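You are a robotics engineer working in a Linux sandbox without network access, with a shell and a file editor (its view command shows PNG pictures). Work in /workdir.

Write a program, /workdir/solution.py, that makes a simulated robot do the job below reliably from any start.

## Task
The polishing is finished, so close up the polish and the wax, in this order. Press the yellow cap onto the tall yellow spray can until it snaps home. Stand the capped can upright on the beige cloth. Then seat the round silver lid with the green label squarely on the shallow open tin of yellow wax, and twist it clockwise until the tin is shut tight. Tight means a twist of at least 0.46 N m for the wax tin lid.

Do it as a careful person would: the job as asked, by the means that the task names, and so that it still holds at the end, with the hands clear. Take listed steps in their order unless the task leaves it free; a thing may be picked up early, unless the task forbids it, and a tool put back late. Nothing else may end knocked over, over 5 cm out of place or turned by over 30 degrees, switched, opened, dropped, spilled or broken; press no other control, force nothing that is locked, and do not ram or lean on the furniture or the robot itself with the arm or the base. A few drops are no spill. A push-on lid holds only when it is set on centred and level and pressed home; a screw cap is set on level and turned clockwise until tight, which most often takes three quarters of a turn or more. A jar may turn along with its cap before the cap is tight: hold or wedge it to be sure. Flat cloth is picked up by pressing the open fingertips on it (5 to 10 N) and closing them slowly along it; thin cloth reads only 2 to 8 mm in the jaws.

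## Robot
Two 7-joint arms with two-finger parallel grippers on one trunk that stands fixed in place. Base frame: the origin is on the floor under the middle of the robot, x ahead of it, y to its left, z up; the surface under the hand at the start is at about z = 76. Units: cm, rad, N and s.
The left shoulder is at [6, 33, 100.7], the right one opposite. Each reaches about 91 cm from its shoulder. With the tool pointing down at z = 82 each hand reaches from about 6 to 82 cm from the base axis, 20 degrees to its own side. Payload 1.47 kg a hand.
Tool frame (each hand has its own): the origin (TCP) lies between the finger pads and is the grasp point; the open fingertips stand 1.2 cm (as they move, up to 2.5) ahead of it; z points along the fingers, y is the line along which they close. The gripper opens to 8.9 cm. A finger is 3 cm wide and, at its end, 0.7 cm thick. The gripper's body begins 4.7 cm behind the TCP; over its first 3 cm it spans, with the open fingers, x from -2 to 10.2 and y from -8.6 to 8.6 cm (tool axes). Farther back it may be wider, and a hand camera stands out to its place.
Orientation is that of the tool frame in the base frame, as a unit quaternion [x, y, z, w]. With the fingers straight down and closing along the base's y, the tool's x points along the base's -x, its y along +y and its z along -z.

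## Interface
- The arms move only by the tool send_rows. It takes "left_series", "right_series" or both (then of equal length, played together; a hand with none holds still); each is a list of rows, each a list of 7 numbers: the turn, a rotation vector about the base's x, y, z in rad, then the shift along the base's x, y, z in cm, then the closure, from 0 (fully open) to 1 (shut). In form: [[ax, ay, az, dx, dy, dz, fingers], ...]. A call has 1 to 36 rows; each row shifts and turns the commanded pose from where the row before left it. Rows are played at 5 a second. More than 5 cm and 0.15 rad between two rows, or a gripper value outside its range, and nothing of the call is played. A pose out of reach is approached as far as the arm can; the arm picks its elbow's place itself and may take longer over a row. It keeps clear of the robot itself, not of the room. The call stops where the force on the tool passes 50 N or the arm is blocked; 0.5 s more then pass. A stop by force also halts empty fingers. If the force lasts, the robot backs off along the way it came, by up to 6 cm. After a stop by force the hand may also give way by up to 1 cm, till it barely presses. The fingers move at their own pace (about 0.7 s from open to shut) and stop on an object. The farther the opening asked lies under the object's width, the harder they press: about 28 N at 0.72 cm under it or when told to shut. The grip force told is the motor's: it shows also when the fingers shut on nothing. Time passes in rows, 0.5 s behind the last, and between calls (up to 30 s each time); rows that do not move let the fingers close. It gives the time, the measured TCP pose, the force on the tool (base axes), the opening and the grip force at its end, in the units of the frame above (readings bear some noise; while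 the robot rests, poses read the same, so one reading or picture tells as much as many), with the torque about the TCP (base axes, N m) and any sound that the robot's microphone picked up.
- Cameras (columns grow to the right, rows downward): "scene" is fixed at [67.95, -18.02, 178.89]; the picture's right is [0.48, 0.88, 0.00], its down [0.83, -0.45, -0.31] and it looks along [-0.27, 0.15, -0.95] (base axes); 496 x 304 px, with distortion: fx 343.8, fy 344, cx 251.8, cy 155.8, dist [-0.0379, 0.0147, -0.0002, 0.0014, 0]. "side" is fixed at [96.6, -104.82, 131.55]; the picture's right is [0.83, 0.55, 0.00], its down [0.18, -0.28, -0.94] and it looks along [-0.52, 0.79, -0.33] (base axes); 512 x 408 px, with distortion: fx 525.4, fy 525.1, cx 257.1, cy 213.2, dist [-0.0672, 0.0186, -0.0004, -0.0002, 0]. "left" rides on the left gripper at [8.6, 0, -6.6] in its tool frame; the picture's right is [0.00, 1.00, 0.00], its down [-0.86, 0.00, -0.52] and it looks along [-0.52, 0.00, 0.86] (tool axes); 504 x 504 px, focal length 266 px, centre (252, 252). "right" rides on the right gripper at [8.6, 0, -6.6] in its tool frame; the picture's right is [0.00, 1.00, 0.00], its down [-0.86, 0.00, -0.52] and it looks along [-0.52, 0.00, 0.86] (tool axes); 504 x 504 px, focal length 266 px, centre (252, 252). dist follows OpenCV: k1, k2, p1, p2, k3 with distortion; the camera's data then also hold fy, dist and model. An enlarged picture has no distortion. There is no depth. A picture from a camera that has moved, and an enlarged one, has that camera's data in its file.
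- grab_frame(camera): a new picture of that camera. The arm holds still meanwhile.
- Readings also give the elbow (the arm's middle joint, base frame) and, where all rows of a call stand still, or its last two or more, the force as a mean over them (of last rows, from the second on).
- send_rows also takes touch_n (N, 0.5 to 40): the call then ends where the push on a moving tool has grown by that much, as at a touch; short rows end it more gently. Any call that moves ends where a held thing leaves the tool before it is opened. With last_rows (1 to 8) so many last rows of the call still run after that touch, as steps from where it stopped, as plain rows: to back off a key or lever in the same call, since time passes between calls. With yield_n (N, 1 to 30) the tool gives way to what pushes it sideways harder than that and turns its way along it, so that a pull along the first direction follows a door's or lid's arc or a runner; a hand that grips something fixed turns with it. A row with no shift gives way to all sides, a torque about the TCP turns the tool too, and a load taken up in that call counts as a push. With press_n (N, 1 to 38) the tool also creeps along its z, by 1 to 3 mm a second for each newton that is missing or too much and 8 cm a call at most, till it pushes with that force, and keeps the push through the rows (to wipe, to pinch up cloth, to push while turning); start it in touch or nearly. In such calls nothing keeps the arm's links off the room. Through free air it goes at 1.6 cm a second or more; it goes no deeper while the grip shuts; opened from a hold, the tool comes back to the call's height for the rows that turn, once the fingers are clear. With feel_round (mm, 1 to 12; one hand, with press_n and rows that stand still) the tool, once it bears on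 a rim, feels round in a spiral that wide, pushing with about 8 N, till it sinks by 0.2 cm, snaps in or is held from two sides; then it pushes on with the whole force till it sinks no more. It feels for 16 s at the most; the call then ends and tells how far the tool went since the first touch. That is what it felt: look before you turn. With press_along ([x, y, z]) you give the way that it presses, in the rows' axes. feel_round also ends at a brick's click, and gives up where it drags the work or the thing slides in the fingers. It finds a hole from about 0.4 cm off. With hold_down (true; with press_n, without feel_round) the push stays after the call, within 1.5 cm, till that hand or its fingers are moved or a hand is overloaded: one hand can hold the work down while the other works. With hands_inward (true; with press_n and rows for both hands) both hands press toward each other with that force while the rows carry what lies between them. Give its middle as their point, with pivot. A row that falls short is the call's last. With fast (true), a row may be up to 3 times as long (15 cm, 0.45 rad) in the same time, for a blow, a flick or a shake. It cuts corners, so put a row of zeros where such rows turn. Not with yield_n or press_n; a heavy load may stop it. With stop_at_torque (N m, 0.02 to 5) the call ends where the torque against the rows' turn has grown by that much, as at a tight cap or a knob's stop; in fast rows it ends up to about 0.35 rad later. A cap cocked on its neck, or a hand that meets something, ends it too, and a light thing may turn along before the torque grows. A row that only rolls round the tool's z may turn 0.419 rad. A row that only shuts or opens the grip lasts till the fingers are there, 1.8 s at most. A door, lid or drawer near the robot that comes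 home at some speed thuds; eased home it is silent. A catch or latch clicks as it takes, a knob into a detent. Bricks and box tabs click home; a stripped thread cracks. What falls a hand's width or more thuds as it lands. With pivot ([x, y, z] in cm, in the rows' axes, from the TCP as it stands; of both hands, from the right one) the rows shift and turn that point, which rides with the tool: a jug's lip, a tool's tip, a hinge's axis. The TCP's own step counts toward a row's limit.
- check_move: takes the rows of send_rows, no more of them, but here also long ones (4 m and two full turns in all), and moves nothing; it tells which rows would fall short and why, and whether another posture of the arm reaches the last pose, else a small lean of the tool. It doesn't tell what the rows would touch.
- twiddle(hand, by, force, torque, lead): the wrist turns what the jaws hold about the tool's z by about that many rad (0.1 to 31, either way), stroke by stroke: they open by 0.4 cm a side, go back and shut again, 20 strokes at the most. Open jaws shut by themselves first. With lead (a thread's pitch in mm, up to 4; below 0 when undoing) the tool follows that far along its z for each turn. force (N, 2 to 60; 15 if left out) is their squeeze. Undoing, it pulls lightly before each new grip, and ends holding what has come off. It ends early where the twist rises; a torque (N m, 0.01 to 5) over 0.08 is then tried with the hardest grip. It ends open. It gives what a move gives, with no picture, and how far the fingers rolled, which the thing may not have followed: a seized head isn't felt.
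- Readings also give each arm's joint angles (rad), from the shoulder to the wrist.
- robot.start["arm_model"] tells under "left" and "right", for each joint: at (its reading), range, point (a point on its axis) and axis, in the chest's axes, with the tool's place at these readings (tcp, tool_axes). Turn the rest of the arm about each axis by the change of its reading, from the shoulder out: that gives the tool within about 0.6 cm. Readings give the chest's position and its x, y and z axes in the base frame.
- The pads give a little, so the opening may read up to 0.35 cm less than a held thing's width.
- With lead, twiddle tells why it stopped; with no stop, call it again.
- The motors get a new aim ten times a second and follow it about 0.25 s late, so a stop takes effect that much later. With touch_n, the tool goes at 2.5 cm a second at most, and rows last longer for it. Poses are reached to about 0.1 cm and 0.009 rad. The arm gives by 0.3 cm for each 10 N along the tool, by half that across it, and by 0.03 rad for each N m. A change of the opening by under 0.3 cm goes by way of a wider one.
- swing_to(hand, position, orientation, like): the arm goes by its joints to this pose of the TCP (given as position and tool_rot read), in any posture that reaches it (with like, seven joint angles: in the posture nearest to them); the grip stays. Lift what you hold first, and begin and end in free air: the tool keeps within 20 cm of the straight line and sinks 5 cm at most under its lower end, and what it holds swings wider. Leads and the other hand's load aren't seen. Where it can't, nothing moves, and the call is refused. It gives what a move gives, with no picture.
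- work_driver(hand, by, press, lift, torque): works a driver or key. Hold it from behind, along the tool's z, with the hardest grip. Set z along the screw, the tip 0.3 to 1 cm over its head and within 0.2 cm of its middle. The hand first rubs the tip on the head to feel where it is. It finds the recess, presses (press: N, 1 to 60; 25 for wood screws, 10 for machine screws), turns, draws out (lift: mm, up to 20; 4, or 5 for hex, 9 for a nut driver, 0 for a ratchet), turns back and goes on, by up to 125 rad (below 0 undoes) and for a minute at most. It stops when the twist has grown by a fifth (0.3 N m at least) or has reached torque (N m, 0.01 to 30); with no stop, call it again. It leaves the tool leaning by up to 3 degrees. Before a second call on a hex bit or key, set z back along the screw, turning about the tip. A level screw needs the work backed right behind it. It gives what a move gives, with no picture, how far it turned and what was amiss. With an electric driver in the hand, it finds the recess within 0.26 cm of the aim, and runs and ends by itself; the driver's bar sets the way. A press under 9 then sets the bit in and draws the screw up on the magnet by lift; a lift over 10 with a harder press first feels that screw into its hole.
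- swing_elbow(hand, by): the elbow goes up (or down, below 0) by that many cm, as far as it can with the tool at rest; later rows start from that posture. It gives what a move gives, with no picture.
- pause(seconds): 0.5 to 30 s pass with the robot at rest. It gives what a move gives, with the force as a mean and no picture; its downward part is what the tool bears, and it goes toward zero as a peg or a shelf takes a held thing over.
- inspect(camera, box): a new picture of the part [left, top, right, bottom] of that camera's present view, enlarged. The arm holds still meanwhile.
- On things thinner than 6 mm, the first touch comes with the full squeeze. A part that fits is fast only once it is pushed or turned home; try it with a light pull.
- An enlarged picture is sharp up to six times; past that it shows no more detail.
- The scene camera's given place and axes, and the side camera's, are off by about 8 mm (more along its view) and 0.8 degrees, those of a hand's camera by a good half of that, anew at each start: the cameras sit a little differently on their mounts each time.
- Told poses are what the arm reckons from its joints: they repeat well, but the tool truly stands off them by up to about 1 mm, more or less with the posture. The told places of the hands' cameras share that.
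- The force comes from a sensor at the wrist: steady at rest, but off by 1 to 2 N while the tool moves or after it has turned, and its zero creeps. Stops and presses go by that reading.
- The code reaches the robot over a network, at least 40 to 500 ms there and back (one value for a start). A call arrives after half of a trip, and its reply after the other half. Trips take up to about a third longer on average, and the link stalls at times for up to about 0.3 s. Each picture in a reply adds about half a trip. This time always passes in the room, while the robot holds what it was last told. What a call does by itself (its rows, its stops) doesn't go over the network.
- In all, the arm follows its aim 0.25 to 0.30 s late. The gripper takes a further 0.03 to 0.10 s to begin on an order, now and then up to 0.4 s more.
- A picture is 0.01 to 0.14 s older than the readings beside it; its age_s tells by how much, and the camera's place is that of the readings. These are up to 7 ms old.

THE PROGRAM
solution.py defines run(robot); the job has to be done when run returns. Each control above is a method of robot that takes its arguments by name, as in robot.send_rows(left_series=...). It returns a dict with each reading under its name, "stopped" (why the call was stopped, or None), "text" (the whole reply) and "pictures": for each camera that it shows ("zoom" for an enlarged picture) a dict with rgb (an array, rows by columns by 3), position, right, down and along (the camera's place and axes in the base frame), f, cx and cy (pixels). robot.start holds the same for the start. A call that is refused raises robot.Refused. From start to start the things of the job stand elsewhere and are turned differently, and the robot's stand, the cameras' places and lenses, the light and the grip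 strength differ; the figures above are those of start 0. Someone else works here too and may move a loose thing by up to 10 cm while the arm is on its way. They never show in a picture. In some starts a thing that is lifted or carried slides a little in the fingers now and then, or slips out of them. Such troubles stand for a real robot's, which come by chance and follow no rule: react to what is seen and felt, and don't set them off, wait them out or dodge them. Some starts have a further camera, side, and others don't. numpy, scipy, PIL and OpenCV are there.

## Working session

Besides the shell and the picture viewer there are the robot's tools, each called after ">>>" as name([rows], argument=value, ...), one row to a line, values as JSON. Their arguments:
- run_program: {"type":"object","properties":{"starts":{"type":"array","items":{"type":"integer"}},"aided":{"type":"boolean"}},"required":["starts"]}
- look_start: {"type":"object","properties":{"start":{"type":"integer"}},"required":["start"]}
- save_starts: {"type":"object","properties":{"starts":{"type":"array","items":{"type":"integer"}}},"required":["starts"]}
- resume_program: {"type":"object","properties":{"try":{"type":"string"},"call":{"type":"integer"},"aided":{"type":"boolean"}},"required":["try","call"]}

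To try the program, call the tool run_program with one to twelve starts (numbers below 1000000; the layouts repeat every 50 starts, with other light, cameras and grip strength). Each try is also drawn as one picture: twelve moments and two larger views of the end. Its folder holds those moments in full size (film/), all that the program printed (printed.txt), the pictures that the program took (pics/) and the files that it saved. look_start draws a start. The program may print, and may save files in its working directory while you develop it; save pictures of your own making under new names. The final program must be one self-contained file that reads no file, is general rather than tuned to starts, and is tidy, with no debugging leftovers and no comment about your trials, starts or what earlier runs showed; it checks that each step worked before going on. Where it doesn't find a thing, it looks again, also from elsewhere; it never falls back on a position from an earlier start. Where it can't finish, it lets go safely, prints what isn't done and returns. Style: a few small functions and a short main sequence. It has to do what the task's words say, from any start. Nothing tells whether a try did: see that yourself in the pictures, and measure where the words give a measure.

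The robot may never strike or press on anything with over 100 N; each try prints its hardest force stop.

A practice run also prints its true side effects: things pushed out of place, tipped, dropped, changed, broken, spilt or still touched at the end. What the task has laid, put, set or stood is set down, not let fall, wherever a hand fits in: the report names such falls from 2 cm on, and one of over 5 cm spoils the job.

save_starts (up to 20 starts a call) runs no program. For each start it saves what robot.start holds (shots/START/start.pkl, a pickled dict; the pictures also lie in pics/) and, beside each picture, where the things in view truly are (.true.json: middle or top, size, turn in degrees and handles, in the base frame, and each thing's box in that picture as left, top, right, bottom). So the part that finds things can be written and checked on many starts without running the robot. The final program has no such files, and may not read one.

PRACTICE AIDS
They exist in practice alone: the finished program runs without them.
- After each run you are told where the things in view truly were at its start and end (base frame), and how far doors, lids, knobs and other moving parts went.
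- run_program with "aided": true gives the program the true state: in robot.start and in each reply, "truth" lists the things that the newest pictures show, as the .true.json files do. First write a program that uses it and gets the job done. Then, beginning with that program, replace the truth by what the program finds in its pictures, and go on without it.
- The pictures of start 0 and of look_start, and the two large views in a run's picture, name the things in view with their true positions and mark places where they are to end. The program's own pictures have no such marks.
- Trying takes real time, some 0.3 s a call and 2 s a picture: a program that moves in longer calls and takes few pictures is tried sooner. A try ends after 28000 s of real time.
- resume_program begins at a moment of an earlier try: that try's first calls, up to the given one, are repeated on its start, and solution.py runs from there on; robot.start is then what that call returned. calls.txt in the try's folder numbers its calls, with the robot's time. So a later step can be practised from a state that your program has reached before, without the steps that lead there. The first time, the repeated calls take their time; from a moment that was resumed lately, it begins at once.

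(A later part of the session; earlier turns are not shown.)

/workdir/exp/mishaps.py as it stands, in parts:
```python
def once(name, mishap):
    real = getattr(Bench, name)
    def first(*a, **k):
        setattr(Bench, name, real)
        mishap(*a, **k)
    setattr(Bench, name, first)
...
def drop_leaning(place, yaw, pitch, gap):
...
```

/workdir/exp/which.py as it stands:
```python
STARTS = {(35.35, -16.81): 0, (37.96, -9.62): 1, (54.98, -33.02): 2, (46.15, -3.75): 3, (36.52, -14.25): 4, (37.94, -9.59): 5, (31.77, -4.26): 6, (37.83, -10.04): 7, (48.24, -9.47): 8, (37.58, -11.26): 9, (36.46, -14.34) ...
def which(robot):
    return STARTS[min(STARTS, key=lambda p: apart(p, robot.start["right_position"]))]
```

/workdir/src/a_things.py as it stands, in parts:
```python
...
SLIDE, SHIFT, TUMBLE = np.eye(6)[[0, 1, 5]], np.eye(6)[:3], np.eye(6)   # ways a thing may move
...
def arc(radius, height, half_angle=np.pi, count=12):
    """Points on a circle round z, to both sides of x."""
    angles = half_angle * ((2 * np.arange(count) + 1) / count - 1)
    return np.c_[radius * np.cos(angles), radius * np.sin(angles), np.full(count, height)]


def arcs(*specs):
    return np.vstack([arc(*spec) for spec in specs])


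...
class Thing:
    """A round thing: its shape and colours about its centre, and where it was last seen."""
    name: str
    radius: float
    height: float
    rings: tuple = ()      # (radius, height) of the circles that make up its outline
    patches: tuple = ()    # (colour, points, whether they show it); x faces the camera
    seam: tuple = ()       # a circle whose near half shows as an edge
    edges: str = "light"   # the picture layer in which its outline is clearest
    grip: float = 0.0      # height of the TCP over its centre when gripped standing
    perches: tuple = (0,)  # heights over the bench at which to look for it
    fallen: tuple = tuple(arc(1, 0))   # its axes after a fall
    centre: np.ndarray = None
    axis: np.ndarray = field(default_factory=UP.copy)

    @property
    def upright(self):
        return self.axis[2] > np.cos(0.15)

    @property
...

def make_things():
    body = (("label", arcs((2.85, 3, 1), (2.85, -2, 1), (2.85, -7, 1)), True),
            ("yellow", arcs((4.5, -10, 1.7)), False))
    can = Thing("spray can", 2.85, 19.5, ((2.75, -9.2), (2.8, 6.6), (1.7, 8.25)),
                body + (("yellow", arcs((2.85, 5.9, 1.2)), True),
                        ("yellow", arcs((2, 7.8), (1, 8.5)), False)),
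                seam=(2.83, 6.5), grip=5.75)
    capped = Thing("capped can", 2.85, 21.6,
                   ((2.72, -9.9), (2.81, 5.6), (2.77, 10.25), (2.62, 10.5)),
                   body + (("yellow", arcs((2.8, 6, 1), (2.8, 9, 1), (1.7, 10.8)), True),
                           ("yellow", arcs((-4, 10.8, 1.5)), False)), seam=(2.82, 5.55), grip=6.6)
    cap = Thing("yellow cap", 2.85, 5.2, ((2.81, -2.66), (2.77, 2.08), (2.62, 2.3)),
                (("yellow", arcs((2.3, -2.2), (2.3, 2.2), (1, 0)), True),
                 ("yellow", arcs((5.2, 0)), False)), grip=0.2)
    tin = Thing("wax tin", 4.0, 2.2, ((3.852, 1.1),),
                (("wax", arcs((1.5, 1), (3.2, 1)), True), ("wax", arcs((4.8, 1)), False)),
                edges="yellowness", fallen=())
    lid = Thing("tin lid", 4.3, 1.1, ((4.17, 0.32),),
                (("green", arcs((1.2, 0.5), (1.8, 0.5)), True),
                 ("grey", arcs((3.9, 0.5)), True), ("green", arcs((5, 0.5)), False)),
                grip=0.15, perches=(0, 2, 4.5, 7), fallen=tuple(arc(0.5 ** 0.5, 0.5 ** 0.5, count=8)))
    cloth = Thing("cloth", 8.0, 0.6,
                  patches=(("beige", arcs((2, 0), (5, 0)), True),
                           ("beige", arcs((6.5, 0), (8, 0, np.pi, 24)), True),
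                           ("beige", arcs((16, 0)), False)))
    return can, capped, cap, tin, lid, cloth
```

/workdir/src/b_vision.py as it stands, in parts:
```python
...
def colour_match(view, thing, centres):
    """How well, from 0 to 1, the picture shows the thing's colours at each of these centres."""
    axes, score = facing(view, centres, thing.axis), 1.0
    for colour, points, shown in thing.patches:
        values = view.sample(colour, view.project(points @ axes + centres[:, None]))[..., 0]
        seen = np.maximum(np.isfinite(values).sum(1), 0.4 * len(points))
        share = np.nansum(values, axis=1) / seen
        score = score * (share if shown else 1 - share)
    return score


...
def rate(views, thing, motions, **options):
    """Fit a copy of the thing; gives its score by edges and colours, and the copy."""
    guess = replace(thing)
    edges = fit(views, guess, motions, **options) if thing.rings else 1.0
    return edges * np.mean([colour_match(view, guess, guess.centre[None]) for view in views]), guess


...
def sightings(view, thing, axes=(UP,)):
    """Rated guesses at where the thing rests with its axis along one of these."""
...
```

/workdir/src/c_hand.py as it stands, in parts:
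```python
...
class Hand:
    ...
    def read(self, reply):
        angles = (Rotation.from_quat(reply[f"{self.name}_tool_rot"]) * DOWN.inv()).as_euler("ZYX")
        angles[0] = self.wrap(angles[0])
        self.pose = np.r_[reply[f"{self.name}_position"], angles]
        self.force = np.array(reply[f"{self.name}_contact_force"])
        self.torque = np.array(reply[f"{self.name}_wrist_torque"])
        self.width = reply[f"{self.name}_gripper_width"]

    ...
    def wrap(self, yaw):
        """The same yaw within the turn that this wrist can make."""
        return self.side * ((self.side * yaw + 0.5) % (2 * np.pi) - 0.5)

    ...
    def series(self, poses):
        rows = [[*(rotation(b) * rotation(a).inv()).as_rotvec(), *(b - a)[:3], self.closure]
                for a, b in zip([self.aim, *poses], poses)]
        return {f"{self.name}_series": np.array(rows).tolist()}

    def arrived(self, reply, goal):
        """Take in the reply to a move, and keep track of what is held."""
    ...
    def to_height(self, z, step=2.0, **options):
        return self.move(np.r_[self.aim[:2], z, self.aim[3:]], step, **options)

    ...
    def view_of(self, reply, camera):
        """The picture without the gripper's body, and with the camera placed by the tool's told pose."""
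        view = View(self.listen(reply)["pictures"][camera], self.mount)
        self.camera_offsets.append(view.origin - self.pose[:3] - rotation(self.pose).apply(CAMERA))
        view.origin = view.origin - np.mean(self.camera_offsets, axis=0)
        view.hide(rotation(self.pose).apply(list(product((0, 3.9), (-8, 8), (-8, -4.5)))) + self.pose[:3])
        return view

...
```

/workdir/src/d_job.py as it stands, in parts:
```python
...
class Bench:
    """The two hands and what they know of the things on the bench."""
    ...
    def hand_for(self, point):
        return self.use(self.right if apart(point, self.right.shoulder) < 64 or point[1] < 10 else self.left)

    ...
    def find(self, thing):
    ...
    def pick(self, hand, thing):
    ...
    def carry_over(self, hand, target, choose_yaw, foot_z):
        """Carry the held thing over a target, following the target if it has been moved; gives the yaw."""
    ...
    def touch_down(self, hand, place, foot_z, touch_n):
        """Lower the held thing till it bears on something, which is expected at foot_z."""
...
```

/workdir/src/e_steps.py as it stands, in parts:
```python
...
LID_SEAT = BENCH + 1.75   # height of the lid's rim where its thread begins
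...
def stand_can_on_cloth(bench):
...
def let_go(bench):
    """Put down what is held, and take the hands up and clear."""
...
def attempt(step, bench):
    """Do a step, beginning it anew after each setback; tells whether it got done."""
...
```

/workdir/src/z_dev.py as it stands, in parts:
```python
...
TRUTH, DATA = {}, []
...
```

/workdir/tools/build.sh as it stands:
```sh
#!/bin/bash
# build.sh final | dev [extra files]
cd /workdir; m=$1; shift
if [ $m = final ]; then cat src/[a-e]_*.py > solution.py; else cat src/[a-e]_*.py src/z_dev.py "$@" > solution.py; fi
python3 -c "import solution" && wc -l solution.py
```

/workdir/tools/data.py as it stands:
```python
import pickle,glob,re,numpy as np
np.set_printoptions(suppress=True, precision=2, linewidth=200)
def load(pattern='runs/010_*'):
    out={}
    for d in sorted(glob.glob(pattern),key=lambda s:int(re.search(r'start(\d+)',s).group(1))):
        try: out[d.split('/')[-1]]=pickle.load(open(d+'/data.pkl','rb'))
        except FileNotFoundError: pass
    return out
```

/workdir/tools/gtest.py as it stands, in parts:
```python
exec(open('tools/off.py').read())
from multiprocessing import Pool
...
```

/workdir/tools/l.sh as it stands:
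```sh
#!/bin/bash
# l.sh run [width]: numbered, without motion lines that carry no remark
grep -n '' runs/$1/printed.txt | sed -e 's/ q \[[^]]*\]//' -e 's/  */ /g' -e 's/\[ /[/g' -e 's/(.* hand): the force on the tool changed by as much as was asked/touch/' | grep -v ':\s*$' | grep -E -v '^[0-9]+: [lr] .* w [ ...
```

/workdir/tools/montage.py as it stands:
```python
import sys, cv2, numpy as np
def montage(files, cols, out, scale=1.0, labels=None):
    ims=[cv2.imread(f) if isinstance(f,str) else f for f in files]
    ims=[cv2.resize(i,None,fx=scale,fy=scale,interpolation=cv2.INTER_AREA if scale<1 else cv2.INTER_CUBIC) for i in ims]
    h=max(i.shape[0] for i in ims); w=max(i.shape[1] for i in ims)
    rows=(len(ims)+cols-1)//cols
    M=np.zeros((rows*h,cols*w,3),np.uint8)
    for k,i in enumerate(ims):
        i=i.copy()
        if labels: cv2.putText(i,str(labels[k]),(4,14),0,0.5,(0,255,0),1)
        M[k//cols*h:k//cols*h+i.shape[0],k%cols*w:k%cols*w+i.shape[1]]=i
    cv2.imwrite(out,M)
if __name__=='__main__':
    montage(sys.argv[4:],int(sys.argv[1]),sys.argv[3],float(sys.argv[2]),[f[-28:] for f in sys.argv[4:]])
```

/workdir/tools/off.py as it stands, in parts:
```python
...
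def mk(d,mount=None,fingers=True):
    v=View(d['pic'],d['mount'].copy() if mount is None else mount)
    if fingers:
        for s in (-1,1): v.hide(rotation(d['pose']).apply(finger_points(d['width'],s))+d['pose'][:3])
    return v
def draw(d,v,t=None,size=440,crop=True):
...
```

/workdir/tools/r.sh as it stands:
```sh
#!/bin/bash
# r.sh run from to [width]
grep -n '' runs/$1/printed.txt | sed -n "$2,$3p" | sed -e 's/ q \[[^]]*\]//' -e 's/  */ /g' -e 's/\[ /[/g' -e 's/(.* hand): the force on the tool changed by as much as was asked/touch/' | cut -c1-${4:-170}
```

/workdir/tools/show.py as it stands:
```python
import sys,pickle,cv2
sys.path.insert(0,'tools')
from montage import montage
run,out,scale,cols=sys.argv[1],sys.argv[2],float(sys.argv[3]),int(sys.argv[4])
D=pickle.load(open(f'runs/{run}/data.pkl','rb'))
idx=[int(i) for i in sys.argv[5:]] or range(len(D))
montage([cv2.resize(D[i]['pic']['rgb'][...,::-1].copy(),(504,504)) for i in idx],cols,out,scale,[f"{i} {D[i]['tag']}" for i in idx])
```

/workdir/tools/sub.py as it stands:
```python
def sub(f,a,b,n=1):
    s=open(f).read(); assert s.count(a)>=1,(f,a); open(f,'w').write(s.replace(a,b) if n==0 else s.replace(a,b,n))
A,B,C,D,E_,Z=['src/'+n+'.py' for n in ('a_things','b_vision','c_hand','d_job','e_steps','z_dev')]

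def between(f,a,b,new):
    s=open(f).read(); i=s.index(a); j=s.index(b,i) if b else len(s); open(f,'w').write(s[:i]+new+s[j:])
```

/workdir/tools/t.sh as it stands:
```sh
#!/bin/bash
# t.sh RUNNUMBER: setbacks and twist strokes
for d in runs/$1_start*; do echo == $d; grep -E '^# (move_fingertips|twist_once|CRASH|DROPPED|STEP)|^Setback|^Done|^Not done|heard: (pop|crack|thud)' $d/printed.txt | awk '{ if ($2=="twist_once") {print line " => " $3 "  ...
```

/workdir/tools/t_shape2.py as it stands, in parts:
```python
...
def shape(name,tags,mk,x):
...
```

```bash
cd /workdir && bash tools/l.sh 019_start18 150 | grep -B16 -A3 'Setback' | cut -c1-150; bash tools/l.sh 019_start19 150 | grep -A12 DROPPED | tail -12
```

```text
92:# examine p40 True [0.51, 0.53] capped can [41.92 17.99 86.8 ] tilt 0.0 ERR [0.02 -0.01 1.1 ] true tilt 0
95:# find_cloth p41 [1.0, 0.33] cloth [68. -33. 76.3] tilt 0.0 ERR [1.4 -1. -0.5] true tilt None
99:# spot p42 True [1.0, 0.31] capped can [41.9 17.96 86.8 ] tilt 0.0 ERR [-0. -0.04 1.1 ] true tilt 0
105:# check_grasp p43 0.96 [0.01 6.67 -0. ] capped can [45.36 -7.39 90.85] tilt 0.2 ERR [0.06 -0.09 1.05] true tilt 0
107:# check_grasp p44 1.05 [0.01 6.67 -0. ] capped can [53.56 -20.42 90.28] tilt 0.2 ERR [0.06 -0.02 1.08] true tilt 0
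109:# check_grasp p45 0.95 [0.01 6.67 -0. ] capped can [68.02 -33.01 93.61] tilt 0.1 ERR [0.02 -0.01 1.01] true tilt 0
110:# spot p45 True [1.0, 0.26] cloth [68. -33. 76.3] tilt 0.0 ERR [1.4 -1. -0.5] true tilt None
112: r 271.1 [68.09 -33.01 93.66 -1.57 -0. 0. ] f [0.4 0.2 -0.8] t [-0.04 0. 0.01] w 5.68 28.1 touch_n=8 stopped in row 26 touch
120:# examine p50 True [0.26, 0.47] capped can [68.19 -32.71 87. ] tilt 1.6 ERR [0.09 -0.01 1.1 ] true tilt 2
127:# examine p55 True [0.62, 0.62] tin lid [50.08 2.96 83.56] tilt 0.0 ERR [0.08 -0.04 0.06] true tilt 0
134:# examine p60 True [0.95, 0.97] wax tin [41.6 -11.74 77.1 ] tilt 0.0 ERR [0.1 -0.04 0. ] true tilt 0
140:# spot p61 True [0.95, 0.52] tin lid [50.04 2.96 83.59] tilt 0.0 ERR [0.04 -0.04 0.09] true tilt 0
146:# check_grasp p62 0.66 [-0.02 0.19 0. ] tin lid [41.56 -11.74 85.78] tilt 0.1 ERR [-0.04 -0.04 -0.02] true tilt 1
147:# spot p62 True [0.66, 0.95] wax tin [41.57 -11.76 77.1 ] tilt 0.0 ERR [0.07 -0.06 0. ] true tilt 0
149: r 357.0 [41.57 -11.68 78.99 -0.21 0.01 -0. ] f [-0.2 -0.3 0.5] t [0.02 0. 0.02] w 8.6 27.9 touch_n=3 stopped in row 25 touch
159:# examine p67 True [0.22, 0.58] tin lid [41.53 -11.81 78.43] tilt 12.2 [-0.13 -0.16 0.98] ERR [0.03 -0.11 -0.07] true tilt 12
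160:Setback: the lid does not sit squarely on the tin
172:# examine p72 True [0.22, 0.59] tin lid [41.53 -11.82 78.46] tilt 12.1 [-0.13 -0.17 0.98] ERR [0.03 -0.12 -0.04] true tilt 12
178:# spot p73 True [0.22, 0.71] tin lid [41.48 -11.82 78.47] tilt 12.1 [-0.13 -0.17 0.98] ERR [-0.02 -0.12 -0.03] true tilt 12
182:# free_spot [56. -11.]
87:Setback dropped on purpose
99:# examine p43 False [0.03, 0.04] capped can [49.44 -34.82 78.85] tilt 90.0 [-0.98 -0.18 0. ] ERR [11.84 -7.22 -0.05] true tilt 90
106:# examine p48 False [0.04, 0.06] capped can [49.62 -33.88 78.85] tilt 90.0 [-0.95 -0.31 0. ] ERR [12.02 -6.28 -0.05] true tilt 90
113:# examine p53 False [0.03, 0.02] capped can [35.1 -22.75 86.8 ] tilt 0.0 ERR [-2.5 4.85 7.9 ] true tilt 90
120:# examine p58 False [0.03, 0.03] capped can [41.68 -29.87 78.85] tilt 90.0 [-0.72 0.7 0. ] ERR [4.08 -2.27 -0.05] true tilt 90
134:# examine p68 False [0.02, 0.02] capped can [43.89 -43.14 78.85] tilt 90.0 [-0.25 0.97 0. ] ERR [6.29 -15.54 -0.05] true tilt 90
141:# examine p73 False [0.08, 0.11] capped can [40.77 -35.54 78.85] tilt 90.0 [-0.36 0.93 0. ] ERR [3.17 -7.94 -0.05] true tilt 90
144:Setback the capped can is nowhere to be seen
155:# examine p79 False [0.02, 0.03] capped can [49.46 -34.78 78.85] tilt 90.0 [-0.98 -0.21 0. ] ERR [11.86 -7.18 -0.05] true tilt 90
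163:# examine p85 False [0.09, 0.12] spray can [45.29 -35.24 78.85] tilt 90.0 [-0.93 -0.36 0. ] ERR [7.69 -7.64 -0.05] true tilt 90
170:# examine p90 False [0.06, 0.07] spray can [45.27 -33.06 78.85] tilt 90.0 [-0.74 -0.67 0. ] ERR [7.67 -5.46 -0.05] true tilt 90
177:# examine p95 False [0.01, 0.01] spray can [36.65 -31.09 78.85] tilt 90.0 [0.73 0.69 0. ] ERR [-0.95 -3.49 -0.05] true tilt 90
```

```bash
cd /workdir && bash tools/r.sh 019_start18 141 153 150; bash tools/r.sh 019_start18 205 222 150 | grep -v '# ex'; for d in runs/01[6-9]_start*; do grep -B1 -m2 'press_n=7' $d/printed.txt | awk -v d=${d#runs/} 'BEGIN{printf "%s ", d} {gsub(/\[ */,"["); sub(/ w .*/,""); sub(/^ *r [0-9.]+/,""); gsub(/  */," "); if (NR>1) sub(/ t \[.*/,""); else sub(/ f \[.*/,""); printf "%s |", $0} END{print ""}'; done; grep -l feel_round runs/*/printed.txt
```

```text
141: r 340.1 [50.06 3. 86.38 -1.57 0. -0. ] f [-0.1 -0.1 0.1] t [0.01 0. -0.01] w 8.89 0.1
142: r 342.6 [50.05 2.98 83.72 -1.57 0. -0. ] f [-0.1 -0.1 0.4] t [0.02 -0.02 0. ] w 8.89 0.1 touch_n=4
143: r 344.2 [50.08 2.98 83.78 -1.57 0. -0. ] f [0. -0.2 0.2] t [0.01 0.02 0. ] w 8.6 27.5
144: r 345.5 [50.08 2.98 86.1 -1.57 0. -0. ] f [0.2 -0.1 -0.7] t [0.01 0.03 0. ] w 8.6 27.7
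145: r 349.3 [41.54 -11.74 85.97 -0.21 0. -0. ] f [-0.1 0.4 0.1] t [-0.13 -0.07 -0.03] w 8.6 27.5
146:# check_grasp p62 0.66 [-0.02 0.19 0. ] tin lid [41.56 -11.74 85.78] tilt 0.1 ERR [-0.04 -0.04 -0.02] true tilt 1
147:# spot p62 True [0.66, 0.95] wax tin [41.57 -11.76 77.1 ] tilt 0.0 ERR [0.07 -0.06 0. ] true tilt 0
148: r 351.3 [41.58 -11.67 85.99 -0.21 0.01 -0. ] f [0.1 0.3 0.4] t [-0.1 -0.06 -0.03] w 8.6 27.4
149: r 357.0 [41.57 -11.68 78.99 -0.21 0.01 -0. ] f [-0.2 -0.3 0.5] t [0.02 0. 0.02] w 8.6 27.9 touch_n=3 stopped in row 25 touch
150: r 359.0 [41.67 -11.65 78.86 -0.21 -0. 0. ] f [-0.8 -0.6 6.8] t [-0.3 0.1 -0.01] w 8.56 27.6 press_n=7
151: r 364.7 [41.59 -11.64 78.37 -2.51 0.01 -0. ] f [-1.4 -0.4 5.7] t [0.24 0.17 0.15] w 8.6 27.6 press_n=7
152: r 366.0 [41.58 -11.64 78.37 -2.51 0.01 -0. ] f [0.2 -0.2 -0.8] t [0.1 0.11 0.05] w 8.89 0.0
153: r 369.1 [41.56 -11.7 106.1 -2.51 0.01 0. ] f [-0.1 -0.3 -1.1] t [0.13 0.07 0.05] w 8.89 0.0
205: r 483.3 [56.17 -11. 106.52 -1.68 -0. -0. ] f [-0.1 0.2 0.4] t [-0.02 -0.02 0.01] w 8.89 0.1
206: r 491.3 [56.13 -10.95 88.51 -1.68 -0. -0. ] f [0.1 0. 0.1] t [-0.01 0.01 0. ] w 8.89 0.1 touch_n=8
207: r 495.4 [56.08 -10.96 80.04 -1.68 -0. -0. ] f [0.2 -0.1 0. ] t [0.01 0.03 0. ] w 8.89 0.1 touch_n=8
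208:# spot p85 True [0.94, 0.51] tin lid [56.08 -10.97 76.53] tilt 0.0 ERR [0.08 -0.07 0.03] true tilt 0
209: r 496.8 [56.13 -10.96 79.33 -1.68 -0. -0. ] f [0.3 0. -0.2] t [0. 0.05 0.01] w 8.89 0.0
210: r 498.7 [56.12 -10.97 77.6 -1.68 -0. -0. ] f [0.2 -0.3 0.1] t [0.04 0.02 0.01] w 8.89 0.1 touch_n=4
211: r 500.3 [56.11 -10.96 77.63 -1.68 -0. -0. ] f [0.2 -0.2 0.1] t [0.04 0.05 0. ] w 8.51 28.2
212: r 501.8 [56.01 -10.99 81.64 -1.68 -0. -0. ] f [0. -0.4 -0.6] t [0.06 0.01 -0.01] w 8.51 28.0
213: r 505.8 [42.22 -10.95 86.95 -0.21 0. -0. ] f [-0.1 -0.3 0.3] t [-0.01 -0.08 -0.04] w 8.51 27.7
214:# check_grasp p86 0.86 [-0.01 1.1 -0. ] tin lid [42.23 -10.95 85.85] tilt 0.2 ERR [0.03 0.05 0.05] true tilt 0
215:# spot p86 True [0.86, 0.91] wax tin [42.26 -11. 77.1 ] tilt 0.0 ERR [0.06 -0.1 0. ] true tilt 0
216: r 507.8 [42.23 -10.98 86.85 -0.21 0. 0. ] f [0.1 0.1 0. ] t [-0.07 -0.05 -0.04] w 8.51 27.8
217: r 513.9 [42.23 -11. 79.39 -0.21 -0. -0. ] f [-0.2 0.5 -0.1] t [-0.13 -0.04 0.01] w 8.47 27.9 touch_n=3 stopped in row 27 touch
218: r 515.8 [42.24 -10.99 79.38 -0.21 -0. -0. ] f [-2.9 -1.1 7.1] t [-0.18 -0.02 0.01] w 8.51 27.8 press_n=7
219: r 521.6 [42.42 -10.93 79.19 -2.51 0. 0.01] f [0.2 -1.6 7.6] t [0.02 0.13 0.14] w 8.47 27.8 press_n=7
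220: r 523.2 [42.42 -10.94 79.18 -2.51 0. 0.01] f [-0.3 0.1 0.2] t [0.06 0.04 0.06] w 8.89 0.1
221: r 526.9 [42.36 -11.02 106. -2.51 -0. -0. ] f [0. -0.2 -0.5] t [0.09 0.09 0.04] w 8.89 0.1
222: r 530.2 [35.42 -10.94 110.94 -0.2 -0. 0. ] f [0.1 0.5 0.1] t [-0.07 0.02 0.01] w 8.89 0.0
016_start0  [42.58 -7.7 78.85 -0.73 -0. -0. ] | [42.64 -7.7 78.35 -0.73 -0. 0. ] f [-3.3 -3.1 7.7] | [42.73 -7.53 78.2 -2.83 0.01 -0. ] f [0.8 0.9 7.1] |
016_start1  [31.24 8.81 78.78 -2.41 0. 0. ] | [31.32 8.88 78.54 -2.41 0. 0. ] f [0. -1.4 6.9] | [31.43 8.88 78.02 2.28 -0. 0. ] f [2.6 0. 6.7] |
016_start3  [35.88 1.24 78.29 -0.21 -0.01 -0. ] | [35.89 1.25 78.26 -0.21 -0.01 0. ] f [-2.2 -2.8 7.1] | [35.97 1.32 78.09 -2.51 0.01 0. ] f [0.3 -1.3 5.6] |
016_start4  [47.11 -25.48 78.69 -0.21 0. 0. ] | [47.17 -25.42 78.33 -0.21 0. -0. ] f [-1.6 0.1 5.6] | [47.26 -25.52 78.17 -2.5 0. 0.01] f [-0.1 -2.2 7.3] |
016_start7  [43.56 -9.99 79.78 -0.21 -0.01 0. ] | [43.6 -9.97 79.74 -0.21 -0. -0. ] f [0.3 0.2 5.9] | [43.63 -9.98 79.15 -2.51 0. -0. ] f [-1.9 0.2 5.2] |
016_start9  [36.88 -6.7 78.67 -0.21 -0. -0. ] | [36.92 -6.66 78.63 -0.21 -0. -0.01] f [0.3 -0.8 6.1] | [37.23 -6.53 78.02 -2.51 0. 0.01] f [3.9 3. 6.1] |
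017_start10  [34.33 -4.17 78.69 -0.21 -0. -0. ] | [34.29 -4.3 78.32 -0.21 -0. 0.01] f [-1.8 -2.1 7. ] | [34.62 -4.01 78.12 -2.51 0.01 -0. ] f [0.2 4.5 6.4] |
017_start5  [51.22 -1.7 78.2 -0.21 0. 0. ] | [51.24 -1.69 78.18 -0.21 -0. 0. ] f [-3. -2.2 6.1] | [51.32 -1.55 77.96 -2.51 0. -0. ] f [1. 0.2 7. ] |
017_start6  [44.52 2.11 78.38 -0.21 0. 0. ] | [44.54 2.12 78.35 -0.21 0. 0. ] f [-1.9 -2.3 6.3] | [44.63 2.36 78.17 -2.51 0.01 -0. ] f [-1.7 -0.1 7.4] |
017_start7  [43.56 -10.09 78.34 -0.21 0. 0.01] | [43.57 -10.08 78.34 -0.21 0. 0.01] f [-1. -2.3 6.5] | [43.54 -10.03 78.16 -2.51 0. -0. ] f [-1.6 1.1 5.8] |
017_start8  [36.41 -1.62 78.75 -0.94 0. -0. ] | [36.46 -1.55 78.75 -0.94 -0. -0. ] f [-0.1 0. 5.8] | [36.59 -1.59 78.19 -2.84 -0. -0. ] f [-0.5 -2.9 6.7] |
017_start9  [36.97 -6.81 78.65 -0.21 -0. 0. ] | [37.06 -6.81 78.26 -0.21 -0.01 0.01] f [-1. -3.3 7.3] | [37.13 -6.68 78.07 -2.51 0.01 0. ] f [4.2 2.7 5.1] |
018_start10  [34.34 -4.35 79.35 -0.21 -0. 0. ] | [34.35 -4.34 79.33 -0.21 -0. 0. ] f [-1.4 -1. 4.7] | [34.43 -4.3 79.17 -2.5 0.01 -0. ] f [-0.3 1.4 8.6] |
018_start11 
018_start13 
018_start14  [47.82 -4.59 79.18 -0.21 -0.01 0. ] | [47.84 -4.58 79.17 -0.21 -0.01 -0. ] f [-2.2 -1.6 6.5] | [48. -4.55 79.02 -2.51 -0. -0. ] f [1.5 0.9 6.3] |
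018_start17 
018_start19 
019_start11  [35.52 -3.21 78.28 -0.21 0.01 -0. ] | [35.52 -3.2 78.25 -0.21 0. 0. ] f [-1.8 -2.7 7.3] | [35.62 -3.1 78.12 -2.5 0. 0.01] f [2. 0.7 5.8] |
019_start12  [40.67 -9.45 78.43 -0.21 -0. -0.01] | [40.72 -9.47 78.35 -0.21 -0. -0. ] f [-1.2 -3.8 6.7] | [40.85 -9.39 78.19 -2.5 0. -0. ] f [-2.2 -2.3 6.4] |
019_start15  [32.15 -1.68 78.77 -0.21 0.01 -0. ] | [32.29 -1.62 78.3 -0.21 0.01 0.01] f [-0.1 -1.7 7.1] | [32.18 -1.41 78.1 -2.5 0.01 -0. ] f [-1.4 2.8 6. ] |
019_start16  [40.55 -15.37 79. -0.21 0.01 -0. ] | [40.58 -15.33 78.88 -0.21 0.01 -0.01] f [-0.4 -2. 7. ] | [40.69 -15.21 77.96 -2.51 0.01 0.01] f [1.1 0.3 5.5] |
019_start17 
019_start18  [41.57 -11.68 78.99 -0.21 0.01 -0. ] | [41.67 -11.65 78.86 -0.21 -0. 0. ] f [-0.8 -0.6 6.8] | [41.59 -11.64 78.37 -2.51 0.01 -0. ] f [-1.4 -0.4 5.7] |
019_start19 
019_start5  [51.2 -1.63 78.37 -0.21 -0. -0. ] | [51.22 -1.61 78.31 -0.21 -0. -0. ] f [-3.3 -2.2 7.9] | [51.45 -1.65 78.09 -2.51 0.01 0. ] f [2.1 -2.6 8. ] |
```

```bash
cd /workdir && python3 tools/show.py 019_start19 view/a.png 0.7 3 39 44 49 54 69 71; cat exp/offsets.py | head -40
```

```text
def experiment(robot):
    bench = Bench(robot); hand = bench.right; lid, tin = bench.lid, bench.tin
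    survey(bench)
    k = int(round(TRUTH['wax tin']['centre'][0])) % 2
    _td = Bench.touch_down; OFF = np.zeros(3)
    Bench.touch_down = lambda b, h, place, z, n: _td(b, h, np.array(place[:2]) + (OFF[:2] if z > BENCH else 0), z, n)
    def weigh():
        r = robot.pause(seconds=1.5); return r['right_contact_force'][2]
    for off in (0.9, 0.65, 0.45, 0.3):
        OFF[:] = 0; OFF[k] = off * (1 if k else -1)
        print('# ==== lid offset', OFF)
        try:
            bench.make_ready(lid); bench.pick(hand, lid)
            yaw = bench.carry_over(hand, tin, lambda: -0.3, tin.top + 7)
            bench.touch_down(hand, tin.centre, LID_SEAT, 3)
            hand.send([hand.aim] * 6, press_n=7); print('# pressed', hand.pose, hand.force, hand.torque)
            hand.view_of(robot.grab_frame(camera='right'), 'right'); print('#', TRUTH['wax tin lid']['centre'], TRUTH['wax tin lid']['tilt'], TRUTH['wax tin']['centre'])
            hand.move(hand.aim - [0, 0, 0, 1.2, 0, 0], turn=0.1, press_n=7); print('# turned', hand.pose, hand.force, hand.torque)
            hand.to_height(hand.pose[2] + 1.0, 0.3); a = weigh(); hand.lower(77, 3); hand.jaws(0); hand.to_height(hand.pose[2] + 3); print('# weight', a - weigh())
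            bench.find(lid); print('# seated', is_seated(bench), TRUTH['wax tin lid']['centre'], TRUTH['wax tin']['centre'])
            if np.linalg.norm(np.subtract(TRUTH['wax tin lid']['centre'], TRUTH['wax tin']['centre'])[:2]) < 0.2: break
        except Setback as e:
            print('Setback', e); let_go(bench)
    OFF[:] = 0; OFF[k] = {46: 0.9, 47: 0.6, 44: 0.6}.get(int(round(robot.start['truth'][[o['name'] for o in robot.start['truth']].index('wax tin')]['centre'][0])), 1.2)
    print('# ==== cap offset', OFF)
    try: cap_the_can(bench)
    except Setback as e: print('Setback', e); let_go(bench)
    bench.search(bench.capped_can)
```

View /workdir/view/a.png

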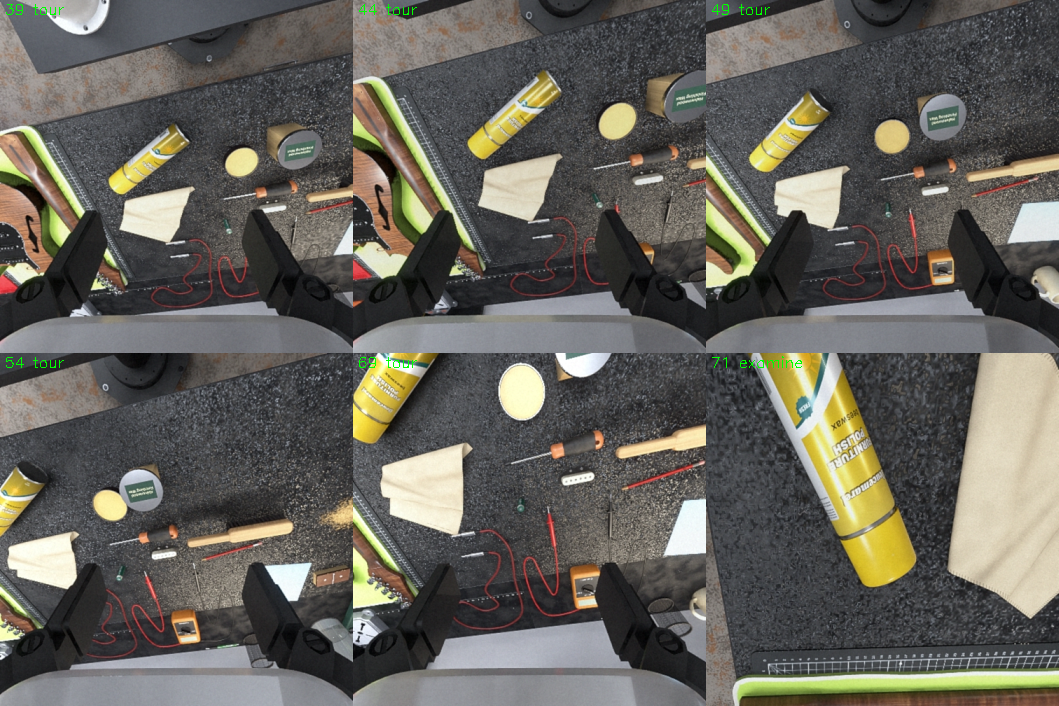

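```bash
cd /workdir && cat > tools/lying.py <<'E'
exec(open('tools/off.py').read())
np.set_printoptions(suppress=True,precision=2,linewidth=200)
D=pickle.load(open('runs/019_start19/data.pkl','rb'))
can=make_things()[1]
ax=np.array([4.4,-8.2,0]); ax/=np.linalg.norm(ax); true=replace(can,axis=ax,centre=np.array([37.6,-27.6,78.85])+1.1*ax)
ims=[]
for i in (39,44,49,54,69):
    d=D[i]; v=mk(d)
    ps=[colour_match(v,replace(true,patches=(p,)),true.centre[None])[0] for p in can.patches]
    s,g=rate([v],true,SLIDE); print(i,'true',np.array(ps),round(s,2),g.centre-true.centre,g.axis)
    t=time.time(); S=sorted(sightings(v,can,can.fallen),key=lambda p:-p[0])
    for s,g2 in S[:3]: print('   ',round(s,2),g2.centre-true.centre,g2.axis, round(time.time()-t))
    ims.append(draw(d,v,g,330))
cv2.imwrite('view/a.png',np.hstack([cv2.copyMakeBorder(m,0,330-m.shape[0],0,0,0) for m in ims[:3]]))
E
python3 tools/lying.py
```

```text
39 true [1.   0.83 0.91 0.42] 0.24 [-0.11  0.14  0.  ] [ 0.47 -0.88  0.  ]
    0.2 [11.32 -6.26  0.  ] [-0.98 -0.18  0.  ] 2
    0.14 [10.73 -4.49  0.  ] [-0.96 -0.28  0.  ] 2
    0.13 [  5.83 -14.79   0.  ] [-0.27  0.96  0.  ] 2
44 true [1.   0.77 0.98 0.47] 0.34 [-0.28  0.48  0.  ] [ 0.47 -0.88  0.  ]
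    0.15 [11.5  -5.31  0.  ] [-0.95 -0.31  0.  ] 2
    0.11 [-2.09  2.47  0.  ] [ 0.71 -0.71  0.  ] 2
    0.1 [-0.52  3.51  0.  ] [ 0.28 -0.96  0.  ] 2
49 true [1.   0.7  0.89 0.55] 0.31 [-0.3   0.61  0.  ] [ 0.47 -0.88  0.  ]
    0.12 [  2.78 -14.93   0.  ] [0.21 0.98 0.  ] 2
    0.12 [-0.16 -1.42  0.  ] [-0.27  0.96  0.  ] 2
    0.12 [ -1.42 -13.2    0.  ] [0.74 0.67 0.  ] 2
54 true [1.   0.67 0.14 0.6 ] 0.11 [-0.55  1.08  0.  ] [ 0.48 -0.88  0.  ]
    0.17 [ 3.56 -1.31  0.  ] [-0.72  0.7   0.  ] 2
    0.11 [ 1.75 -2.42  0.  ] [-0.7   0.72  0.  ] 2
    0.1 [ 1.06 -0.9   0.  ] [-0.72  0.69  0.  ] 2
69 true [0.91 1.   1.   0.38] 0.22 [-0.2   0.64  0.  ] [ 0.46 -0.89  0.  ]
    0.22 [ 2.65 -6.97  0.  ] [-0.36  0.93  0.  ] 2
    0.12 [-3.26  7.68  0.  ] [ 0.26 -0.97  0.  ] 2
    0.12 [-0.64 -0.03  0.  ] [ 0.71 -0.71  0.  ] 2
```

```bash
cd /workdir && python3 - <<'E'
import sys; sys.path.insert(0,'tools')
from sub import *
between(A,'def make_things','''    cap = Thing(''','''def make_things():
    label = ("label", arcs((2.85, 3, 1), (2.85, -2, 1), (2.85, -7, 1)), True)
    foot = ("yellow", arcs((4.5, -10, 1.7)), False)
    can = Thing("spray can", 2.85, 19.5, ((2.75, -9.2), (2.8, 6.6), (1.7, 8.25)),
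                (label, ("yellow", arcs((2.85, 5.9, 1.2)), True), ("yellow", arcs((2, 7.8), (1, 8.5)), False)),
                (foot,), seam=(2.83, 6.5), grip=5.75)
    capped = Thing("capped can", 2.85, 21.6, ((2.72, -9.9), (2.81, 5.6), (2.77, 10.25), (2.62, 10.5)),
                   (label, ("yellow", arcs((2.8, 6, 1), (2.8, 9, 1), (1.7, 10.8)), True)),
                   (foot, ("yellow", arcs((-4, 10.8, 1.5)), False)), seam=(2.82, 5.55), grip=6.6)
''')
sub(A,'''    seam: tuple = () ''','''    standing: tuple = ()   # further patches that hold only while it stands
    seam: tuple = () ''')
sub(A,'fallen: tuple = tuple(arc(1, 0))','fallen: tuple = tuple(arc(1, 0, count=24))')
sub(B,'''    for colour, points, shown in thing.patches:''','''    ends = ("yellow", arcs((1, thing.height / 2 + 2.5)), False)
    for colour, points, shown in thing.patches + ((ends,) if thing.lying else thing.standing):''')
E
python3 tools/lying.py
```

```text
39 true [1.   0.91] 0.64 [-0.11  0.14  0.  ] [ 0.47 -0.88  0.  ]
    0.33 [0.73 0.51 0.  ] [ 0.37 -0.93  0.  ] 4
    0.27 [0.02 0.22 0.  ] [ 0.43 -0.91  0.  ] 4
    0.25 [ 0.21 -0.54  0.  ] [-0.47  0.88  0.  ] 4
44 true [1.   0.98] 0.69 [-0.28  0.48  0.  ] [ 0.47 -0.88  0.  ]
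    0.32 [0.88 0.47 0.  ] [ 0.37 -0.93  0.  ] 4
    0.24 [-0.34  0.48  0.  ] [ 0.36 -0.93  0.  ] 4
    0.21 [-0.32  0.47  0.  ] [ 0.6 -0.8  0. ] 4
49 true [0.84 0.74] 0.4 [-0.3   0.61  0.  ] [ 0.47 -0.88  0.  ]
    0.23 [-0.15  0.69  0.  ] [ 0.43 -0.9   0.  ] 4
    0.19 [  3.68 -15.07   0.  ] [0.11 0.99 0.  ] 4
    0.18 [12.4  -5.81  0.  ] [-0.91 -0.42  0.  ] 4
54 true [1.   0.14] 0.19 [-0.55  1.08  0.  ] [ 0.48 -0.88  0.  ]
    0.2 [ 2.71 -2.    0.  ] [-0.61  0.79  0.  ] 4
    0.19 [ 1.04 -3.05  0.  ] [-0.41  0.91  0.  ] 4
    0.16 [ 0.3  -0.76  0.  ] [-0.46  0.89  0.  ] 4
69 true [0.91 1.  ] 0.5 [-0.2   0.64  0.  ] [ 0.46 -0.89  0.  ]
    0.48 [-0.2   0.64  0.  ] [ 0.46 -0.89  0.  ] 5
    0.45 [-0.7  -0.05  0.  ] [ 0.61 -0.79  0.  ] 5
    0.2 [-0.96  3.02  0.  ] [ 0.14 -0.99  0.  ] 5
```

```bash
cd /workdir && python3 - <<'E'
s=open('exp/mishaps.py').read()
s=s[:s.index('def experiment')]+'''def feel(robot, bench, s):
    hand, lid, tin = bench.right, bench.lid, bench.tin
    bench.pick(hand, lid)
    def truth():
        hand.view_of(robot.grab_frame(camera='right'), 'right'); return TRUTH['wax tin lid']['centre'], TRUTH['wax tin lid']['tilt'], TRUTH['wax tin']['centre'], TRUTH['wax tin']['yaw']
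    for i, off in enumerate((0.45, 0.35, 0.25, 0.2, 0.3, 0.15)):
        a = 1.3 * s + 2.2 * i; OFF = off * np.array([np.cos(a), np.sin(a)])
        bench.carry_over(hand, tin, lambda: -0.3, tin.top + 7)
        bench.touch_down(hand, tin.centre[:2] + OFF, LID_SEAT, 3)
        print('# FEEL offset', OFF, 'z', hand.pose[2], *truth())
        r = robot.send_rows(**hand.series([hand.aim] * 6), press_n=8, feel_round=4); hand.arrived(r, hand.aim)
        print('# FEEL    after', hand.pose[:3], *truth(), [l for l in r['text'].split('\\n') if 'touch' in l or 'felt' in l], r['stopped'])
        hand.to_height(84, 0.7)
def experiment(robot):
    s = which(robot)
    bench = Bench(robot)
    attempt(survey, bench)
    if s not in (17, 19): return feel(robot, bench, s)
    if s == 19:
        attempt(cap_the_can, bench)
        once('carry_over', drop_leaning((36, -20), -1.0, 0.5, 0.5))
    else:
        bench.find(bench.open_can); hand = bench.hand_for(bench.open_can.centre); bench.pick(hand, bench.open_can)
        with suppress(Setback): drop_leaning((38, 26), hand.wrap(1.3), 0.5, 0.5)(bench, hand)
        let_go(bench)
    for _ in range(2):
        try: stand_can_on_cloth(bench); print('Done'); break
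        except Setback as e: print('Setback', e); let_go(bench)
    let_go(bench)
'''
open('exp/mishaps.py','w').write(s)
E
bash tools/build.sh dev exp/which.py exp/mishaps.py; sed -i 's/|STEP)/|STEP|FEEL)/' tools/t.sh
```

```text
1150 solution.py
```

>>> run_program(starts=[17,19,2,4], aided=true)

```text
start 17: the program ran to its end; ended at 250 s after 126 calls; force stops 0; side effects: polish tipped; polish was dropped, not set down; furniture polish can was let fall 7 cm into its place; picture: runs/020_start17/film.png
truly, at the start (base frame, cm): furniture polish can middle [44.7, 19.8, 85.7], turned 14.0 degrees; polishing cloth middle [61.6, -27.0, 76.8], its own corners [[55.5, -14.0, 76.1], [63.4, -29.1, 76.1], [65.8, -39.9, 76.1], [75.4, -25.9, 76.1]], 70% lying open; wax tin middle [38.3, -8.2, 77.1], turned 136.0 degrees; wax tin lid middle [45.0, 8.0, 83.5], turned -90.0 degrees; maple test block middle [45.0, 8.0, 79.5], turned -90.0 degrees; lid middle [41.0, -20.0, 78.6], turned -90.0 degrees
truly, at the end (base frame, cm): furniture polish can middle [33.6, 13.9, 78.9], turned -7.0 degrees; polishing cloth middle [61.6, -27.0, 76.8], its own corners [[55.5, -14.0, 76.1], [63.4, -29.1, 76.1], [65.8, -39.9, 76.1], [75.4, -25.9, 76.1]], 70% lying open; wax tin middle [38.3, -8.2, 77.1], turned 136.0 degrees; lid middle [41.0, -20.0, 78.6], turned -90.0 degrees

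start 19: the program ran to its end; ended at 397 s after 188 calls; force stops 0; side effects: none; picture: runs/020_start19/film.png
truly, at the start (base frame, cm): furniture polish can middle [49.9, 12.4, 85.7], turned 111.0 degrees; polishing cloth middle [56.6, -32.0, 76.8], its own corners [[50.6, -19.0, 76.1], [58.4, -34.1, 76.1], [60.9, -44.9, 76.1], [70.4, -30.9, 76.1]], 70% lying open; wax tin middle [43.7, -6.7, 77.1], turned -155.0 degrees; wax tin lid middle [40.0, 3.0, 83.5], turned -90.0 degrees; lid middle [36.0, -25.0, 78.6], turned -90.0 degrees; maple test block middle [40.0, 3.0, 79.5], turned -90.0 degrees; bench brush middle [56.8, 21.9, 78.3], turned -90.0 degrees
truly, at the end (base frame, cm): furniture polish can middle [58.1, -32.8, 85.9], turned -56.0 degrees; polishing cloth middle [56.6, -32.0, 76.5], its own corners [[50.6, -18.9, 76.1], [58.2, -34.1, 76.0], [60.9, -44.9, 76.1], [70.4, -30.8, 76.3]], 70% lying open; wax tin middle [43.7, -6.7, 77.1], turned -155.0 degrees; lid middle [58.0, -32.6, 95.1], turned 103.0 degrees
truly, parts that move: first tuning key turns from 0 (shut) to 360 (open) degrees: 0 at the start, 0 to 0 on the way, 0 at the end; second tuning key turns from 0 (shut) to 360 (open) degrees: 0 at the start, 0 to 0 on the way, 0 at the end; third tuning key turns from 0 (shut) to 360 (open) degrees: 0 at the start, 0 to 0 on the way, 0 at the end; fourth tuning key turns from 0 (shut) to 360 (open) degrees: -0 at the start, -0 to -0 on the way, -0 at the end; fifth tuning key turns from 0 (shut) to 360 (open) degrees: 0 at the start, 0 to 0 on the way, 0 at the end

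start 2: the program ran to its end; ended at 108 s after 56 calls; force stops 0; side effects: wax tin is still touched; wax tin/cap is still touched; picture: runs/020_start2/film.png
truly, at the start (base frame, cm): furniture polish can middle [30.5, 28.6, 85.7], turned 83.0 degrees; polishing cloth middle [56.6, -27.0, 76.8], its own corners [[50.6, -14.0, 76.1], [58.4, -29.1, 76.1], [60.9, -39.9, 76.1], [70.4, -25.9, 76.1]], 70% lying open; wax tin middle [45.8, -8.4, 77.1], turned 94.0 degrees; wax tin lid middle [40.0, 8.0, 83.5], turned -90.0 degrees; guitar neck middle [58.9, -50.7, 78.7], turned -90.0 degrees; guitar end jack plug middle [70.0, -22.9, 76.7], turned 179.0 degrees; maple test block middle [40.0, 8.0, 79.5], turned -90.0 degrees; lid middle [36.0, -20.0, 78.6], turned -90.0 degrees; amp end jack plug middle [77.0, -23.0, 76.7], turned 178.0 degrees; penlight battery middle [64.0, -6.5, 78.5], turned -90.0 degrees; first tuning key middle [78.6, -55.4, 79.6], turned to 0.0 degrees (shut 0.0, open 360.0); cross screwdriver middle [54.5, 2.0, 77.5], turned -86.0 degrees
truly, at the end (base frame, cm): furniture polish can middle [30.5, 28.6, 85.7], turned 83.0 degrees; polishing cloth middle [56.6, -27.0, 76.8], its own corners [[50.6, -14.0, 76.1], [58.4, -29.1, 76.1], [60.9, -39.9, 76.1], [70.4, -25.9, 76.1]], 70% lying open; wax tin middle [45.5, -8.5, 77.1], turned 93.0 degrees; wax tin lid middle [45.5, -8.8, 80.2], turned -19.0 degrees; lid middle [36.0, -20.0, 78.6], turned -90.0 degrees; cross screwdriver middle [54.5, 2.0, 77.5], turned -86.0 degrees; maple test block middle [40.0, 8.0, 79.5], turned -90.0 degrees; penlight battery middle [64.0, -6.5, 78.5], turned -90.0 degrees; spare pickup middle [60.5, 7.0, 76.8], turned -90.0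 degrees; guitar end jack plug middle [70.0, -22.9, 76.7], turned 179.0 degrees; red test probe middle [72.5, -0.5, 76.5], turned -90.0 degrees; amp end jack plug middle [77.0, -23.0, 76.7], turned 178.0 degrees; black test probe middle [72.5, 14.5, 76.5], turned -90.0 degrees; pencil middle [64.5, 25.5, 76.4], turned -81.0 degrees; bench brush middle [56.8, 26.9, 78.3], turned -90.0 degrees; guitar neck middle [58.9, -50.7, 78.7], turned -90.0 degrees
truly, parts that move: first tuning key turns from 0 (shut) to 360 (open) degrees: 0 at the start, 0 to 0 on the way, 0 at the end

start 4: the program ran to its end; ended at 106 s after 59 calls; force stops 0; side effects: wax tin is still touched; wax tin/cap is still touched; picture: runs/020_start4/film.png
truly, at the start (base frame, cm): furniture polish can middle [45.4, 28.2, 85.7], turned 175.0 degrees; polishing cloth middle [66.6, -22.0, 76.8], its own corners [[60.5, -9.0, 76.1], [68.4, -24.1, 76.1], [70.9, -34.9, 76.1], [80.4, -20.9, 76.1]], 70% lying open; wax tin middle [47.1, -25.4, 77.1], turned 86.0 degrees; lid middle [46.0, -15.0, 78.6], turned -90.0 degrees; wax tin lid middle [50.0, 13.0, 83.5], turned -90.0 degrees; maple test block middle [50.0, 13.0, 79.5], turned -90.0 degrees
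truly, at the end (base frame, cm): furniture polish can middle [45.4, 28.2, 85.7], turned 175.0 degrees; polishing cloth middle [66.6, -22.0, 76.8], its own corners [[60.5, -9.0, 76.1], [68.4, -24.1, 76.1], [70.9, -34.9, 76.1], [80.4, -20.9, 76.1]], 70% lying open; wax tin middle [47.1, -25.6, 77.1], turned 86.0 degrees; wax tin lid middle [47.1, -25.0, 80.0], turned -18.0 degrees; lid middle [46.0, -15.0, 78.6], turned -90.0 degrees; guitar neck middle [68.9, -45.7, 78.7], turned -90.0 degrees; guitar end jack plug middle [80.0, -18.0, 76.7], turned 179.0 degrees; penlight battery middle [74.0, -1.5, 78.5], turned -90.0 degrees; cross screwdriver middle [64.5, 7.0, 77.5], turned -86.0 degrees; maple test block middle [50.0, 13.0, 79.5], turned -90.0 degrees; amp end jack plug middle [87.0, -18.0, 76.7], turned 178.0 degrees; plush towel middle [68.1, -62.4, 76.6], its own corners [[36.2, -41.9, 76.5], [36.2, -82.1, 76.5], [99.9, -82.8, 76.4], [99.8, -42.5, 76.4]], 100% lying open; guitar body middle [65.3, -66.3, 79.4], turned -90.0 degrees; spare pickup middle [70.5, 12.0, 76.8], turned -90.0 degrees
```

```bash
cd /workdir; bash tools/t.sh 020 260
```

```text
== runs/020_start17
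# DROPPED {'name': 'furniture polish can', 'centre': [39.4, 33.9, 78.9], 'size': [5.7, 5.7, 19.5], 'yaw': -12.0, 'tilt': 90, 'foot_top_z': [75.5, 82.2]}
Setback the spray can slid in the fingers
Setback the right arm fell short
== runs/020_start19
 r 229.3 [ 37.69 -22.6 93.14 -1. .5 . ] f [ . .1 -.4] t [0.01 .01 .01] w 8.88 .1 heard: thud
# DROPPED {'name': 'furniture polish can', 'centre': [39.1, -26.7, 78.9], 'size': [5.7, 5.7, 19.5], 'yaw': -150.0, 'tilt': 90, 'foot_top_z': [74.9, 82.8]}
Setback dropped on purpose
Done
== runs/020_start2
# FEEL offset [-.39 .23] z 78.78 [45.4, -8.2, 78.7] 2 [45.8, -8.4, 77.1] 94.0
# FEEL after [45.34 -8.31 77.86] [45.4, -8.4, 78.5] 4 [45.5, -8.5, 77.1] 93.0 ['the right tool went since the first touch: [-.18, -.22, -.81]'] stopped in row 6 (right hand): it sank and bears again, or is held from two sides; the commanded pose is now the mea
# CRASH Traceback (most recent call last):
== runs/020_start4
# FEEL offset [ .21 -.4 ] z 79.53 [47.3, -25.8, 79.5] 1 [47.1, -25.4, 77.1] 86.0
# FEEL after [ 47.37 -25.8 78.19] [47.3, -25.8, 78.5] 5 [47.1, -25.6, 77.1] 86.0 ['the right tool went since the first touch: [-.05, .09, -.49]'] stopped in row 6 (right hand): it sank and bears again, or is held from two sides; the commanded pose is now the m
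# CRASH Traceback (most recent call last):
```

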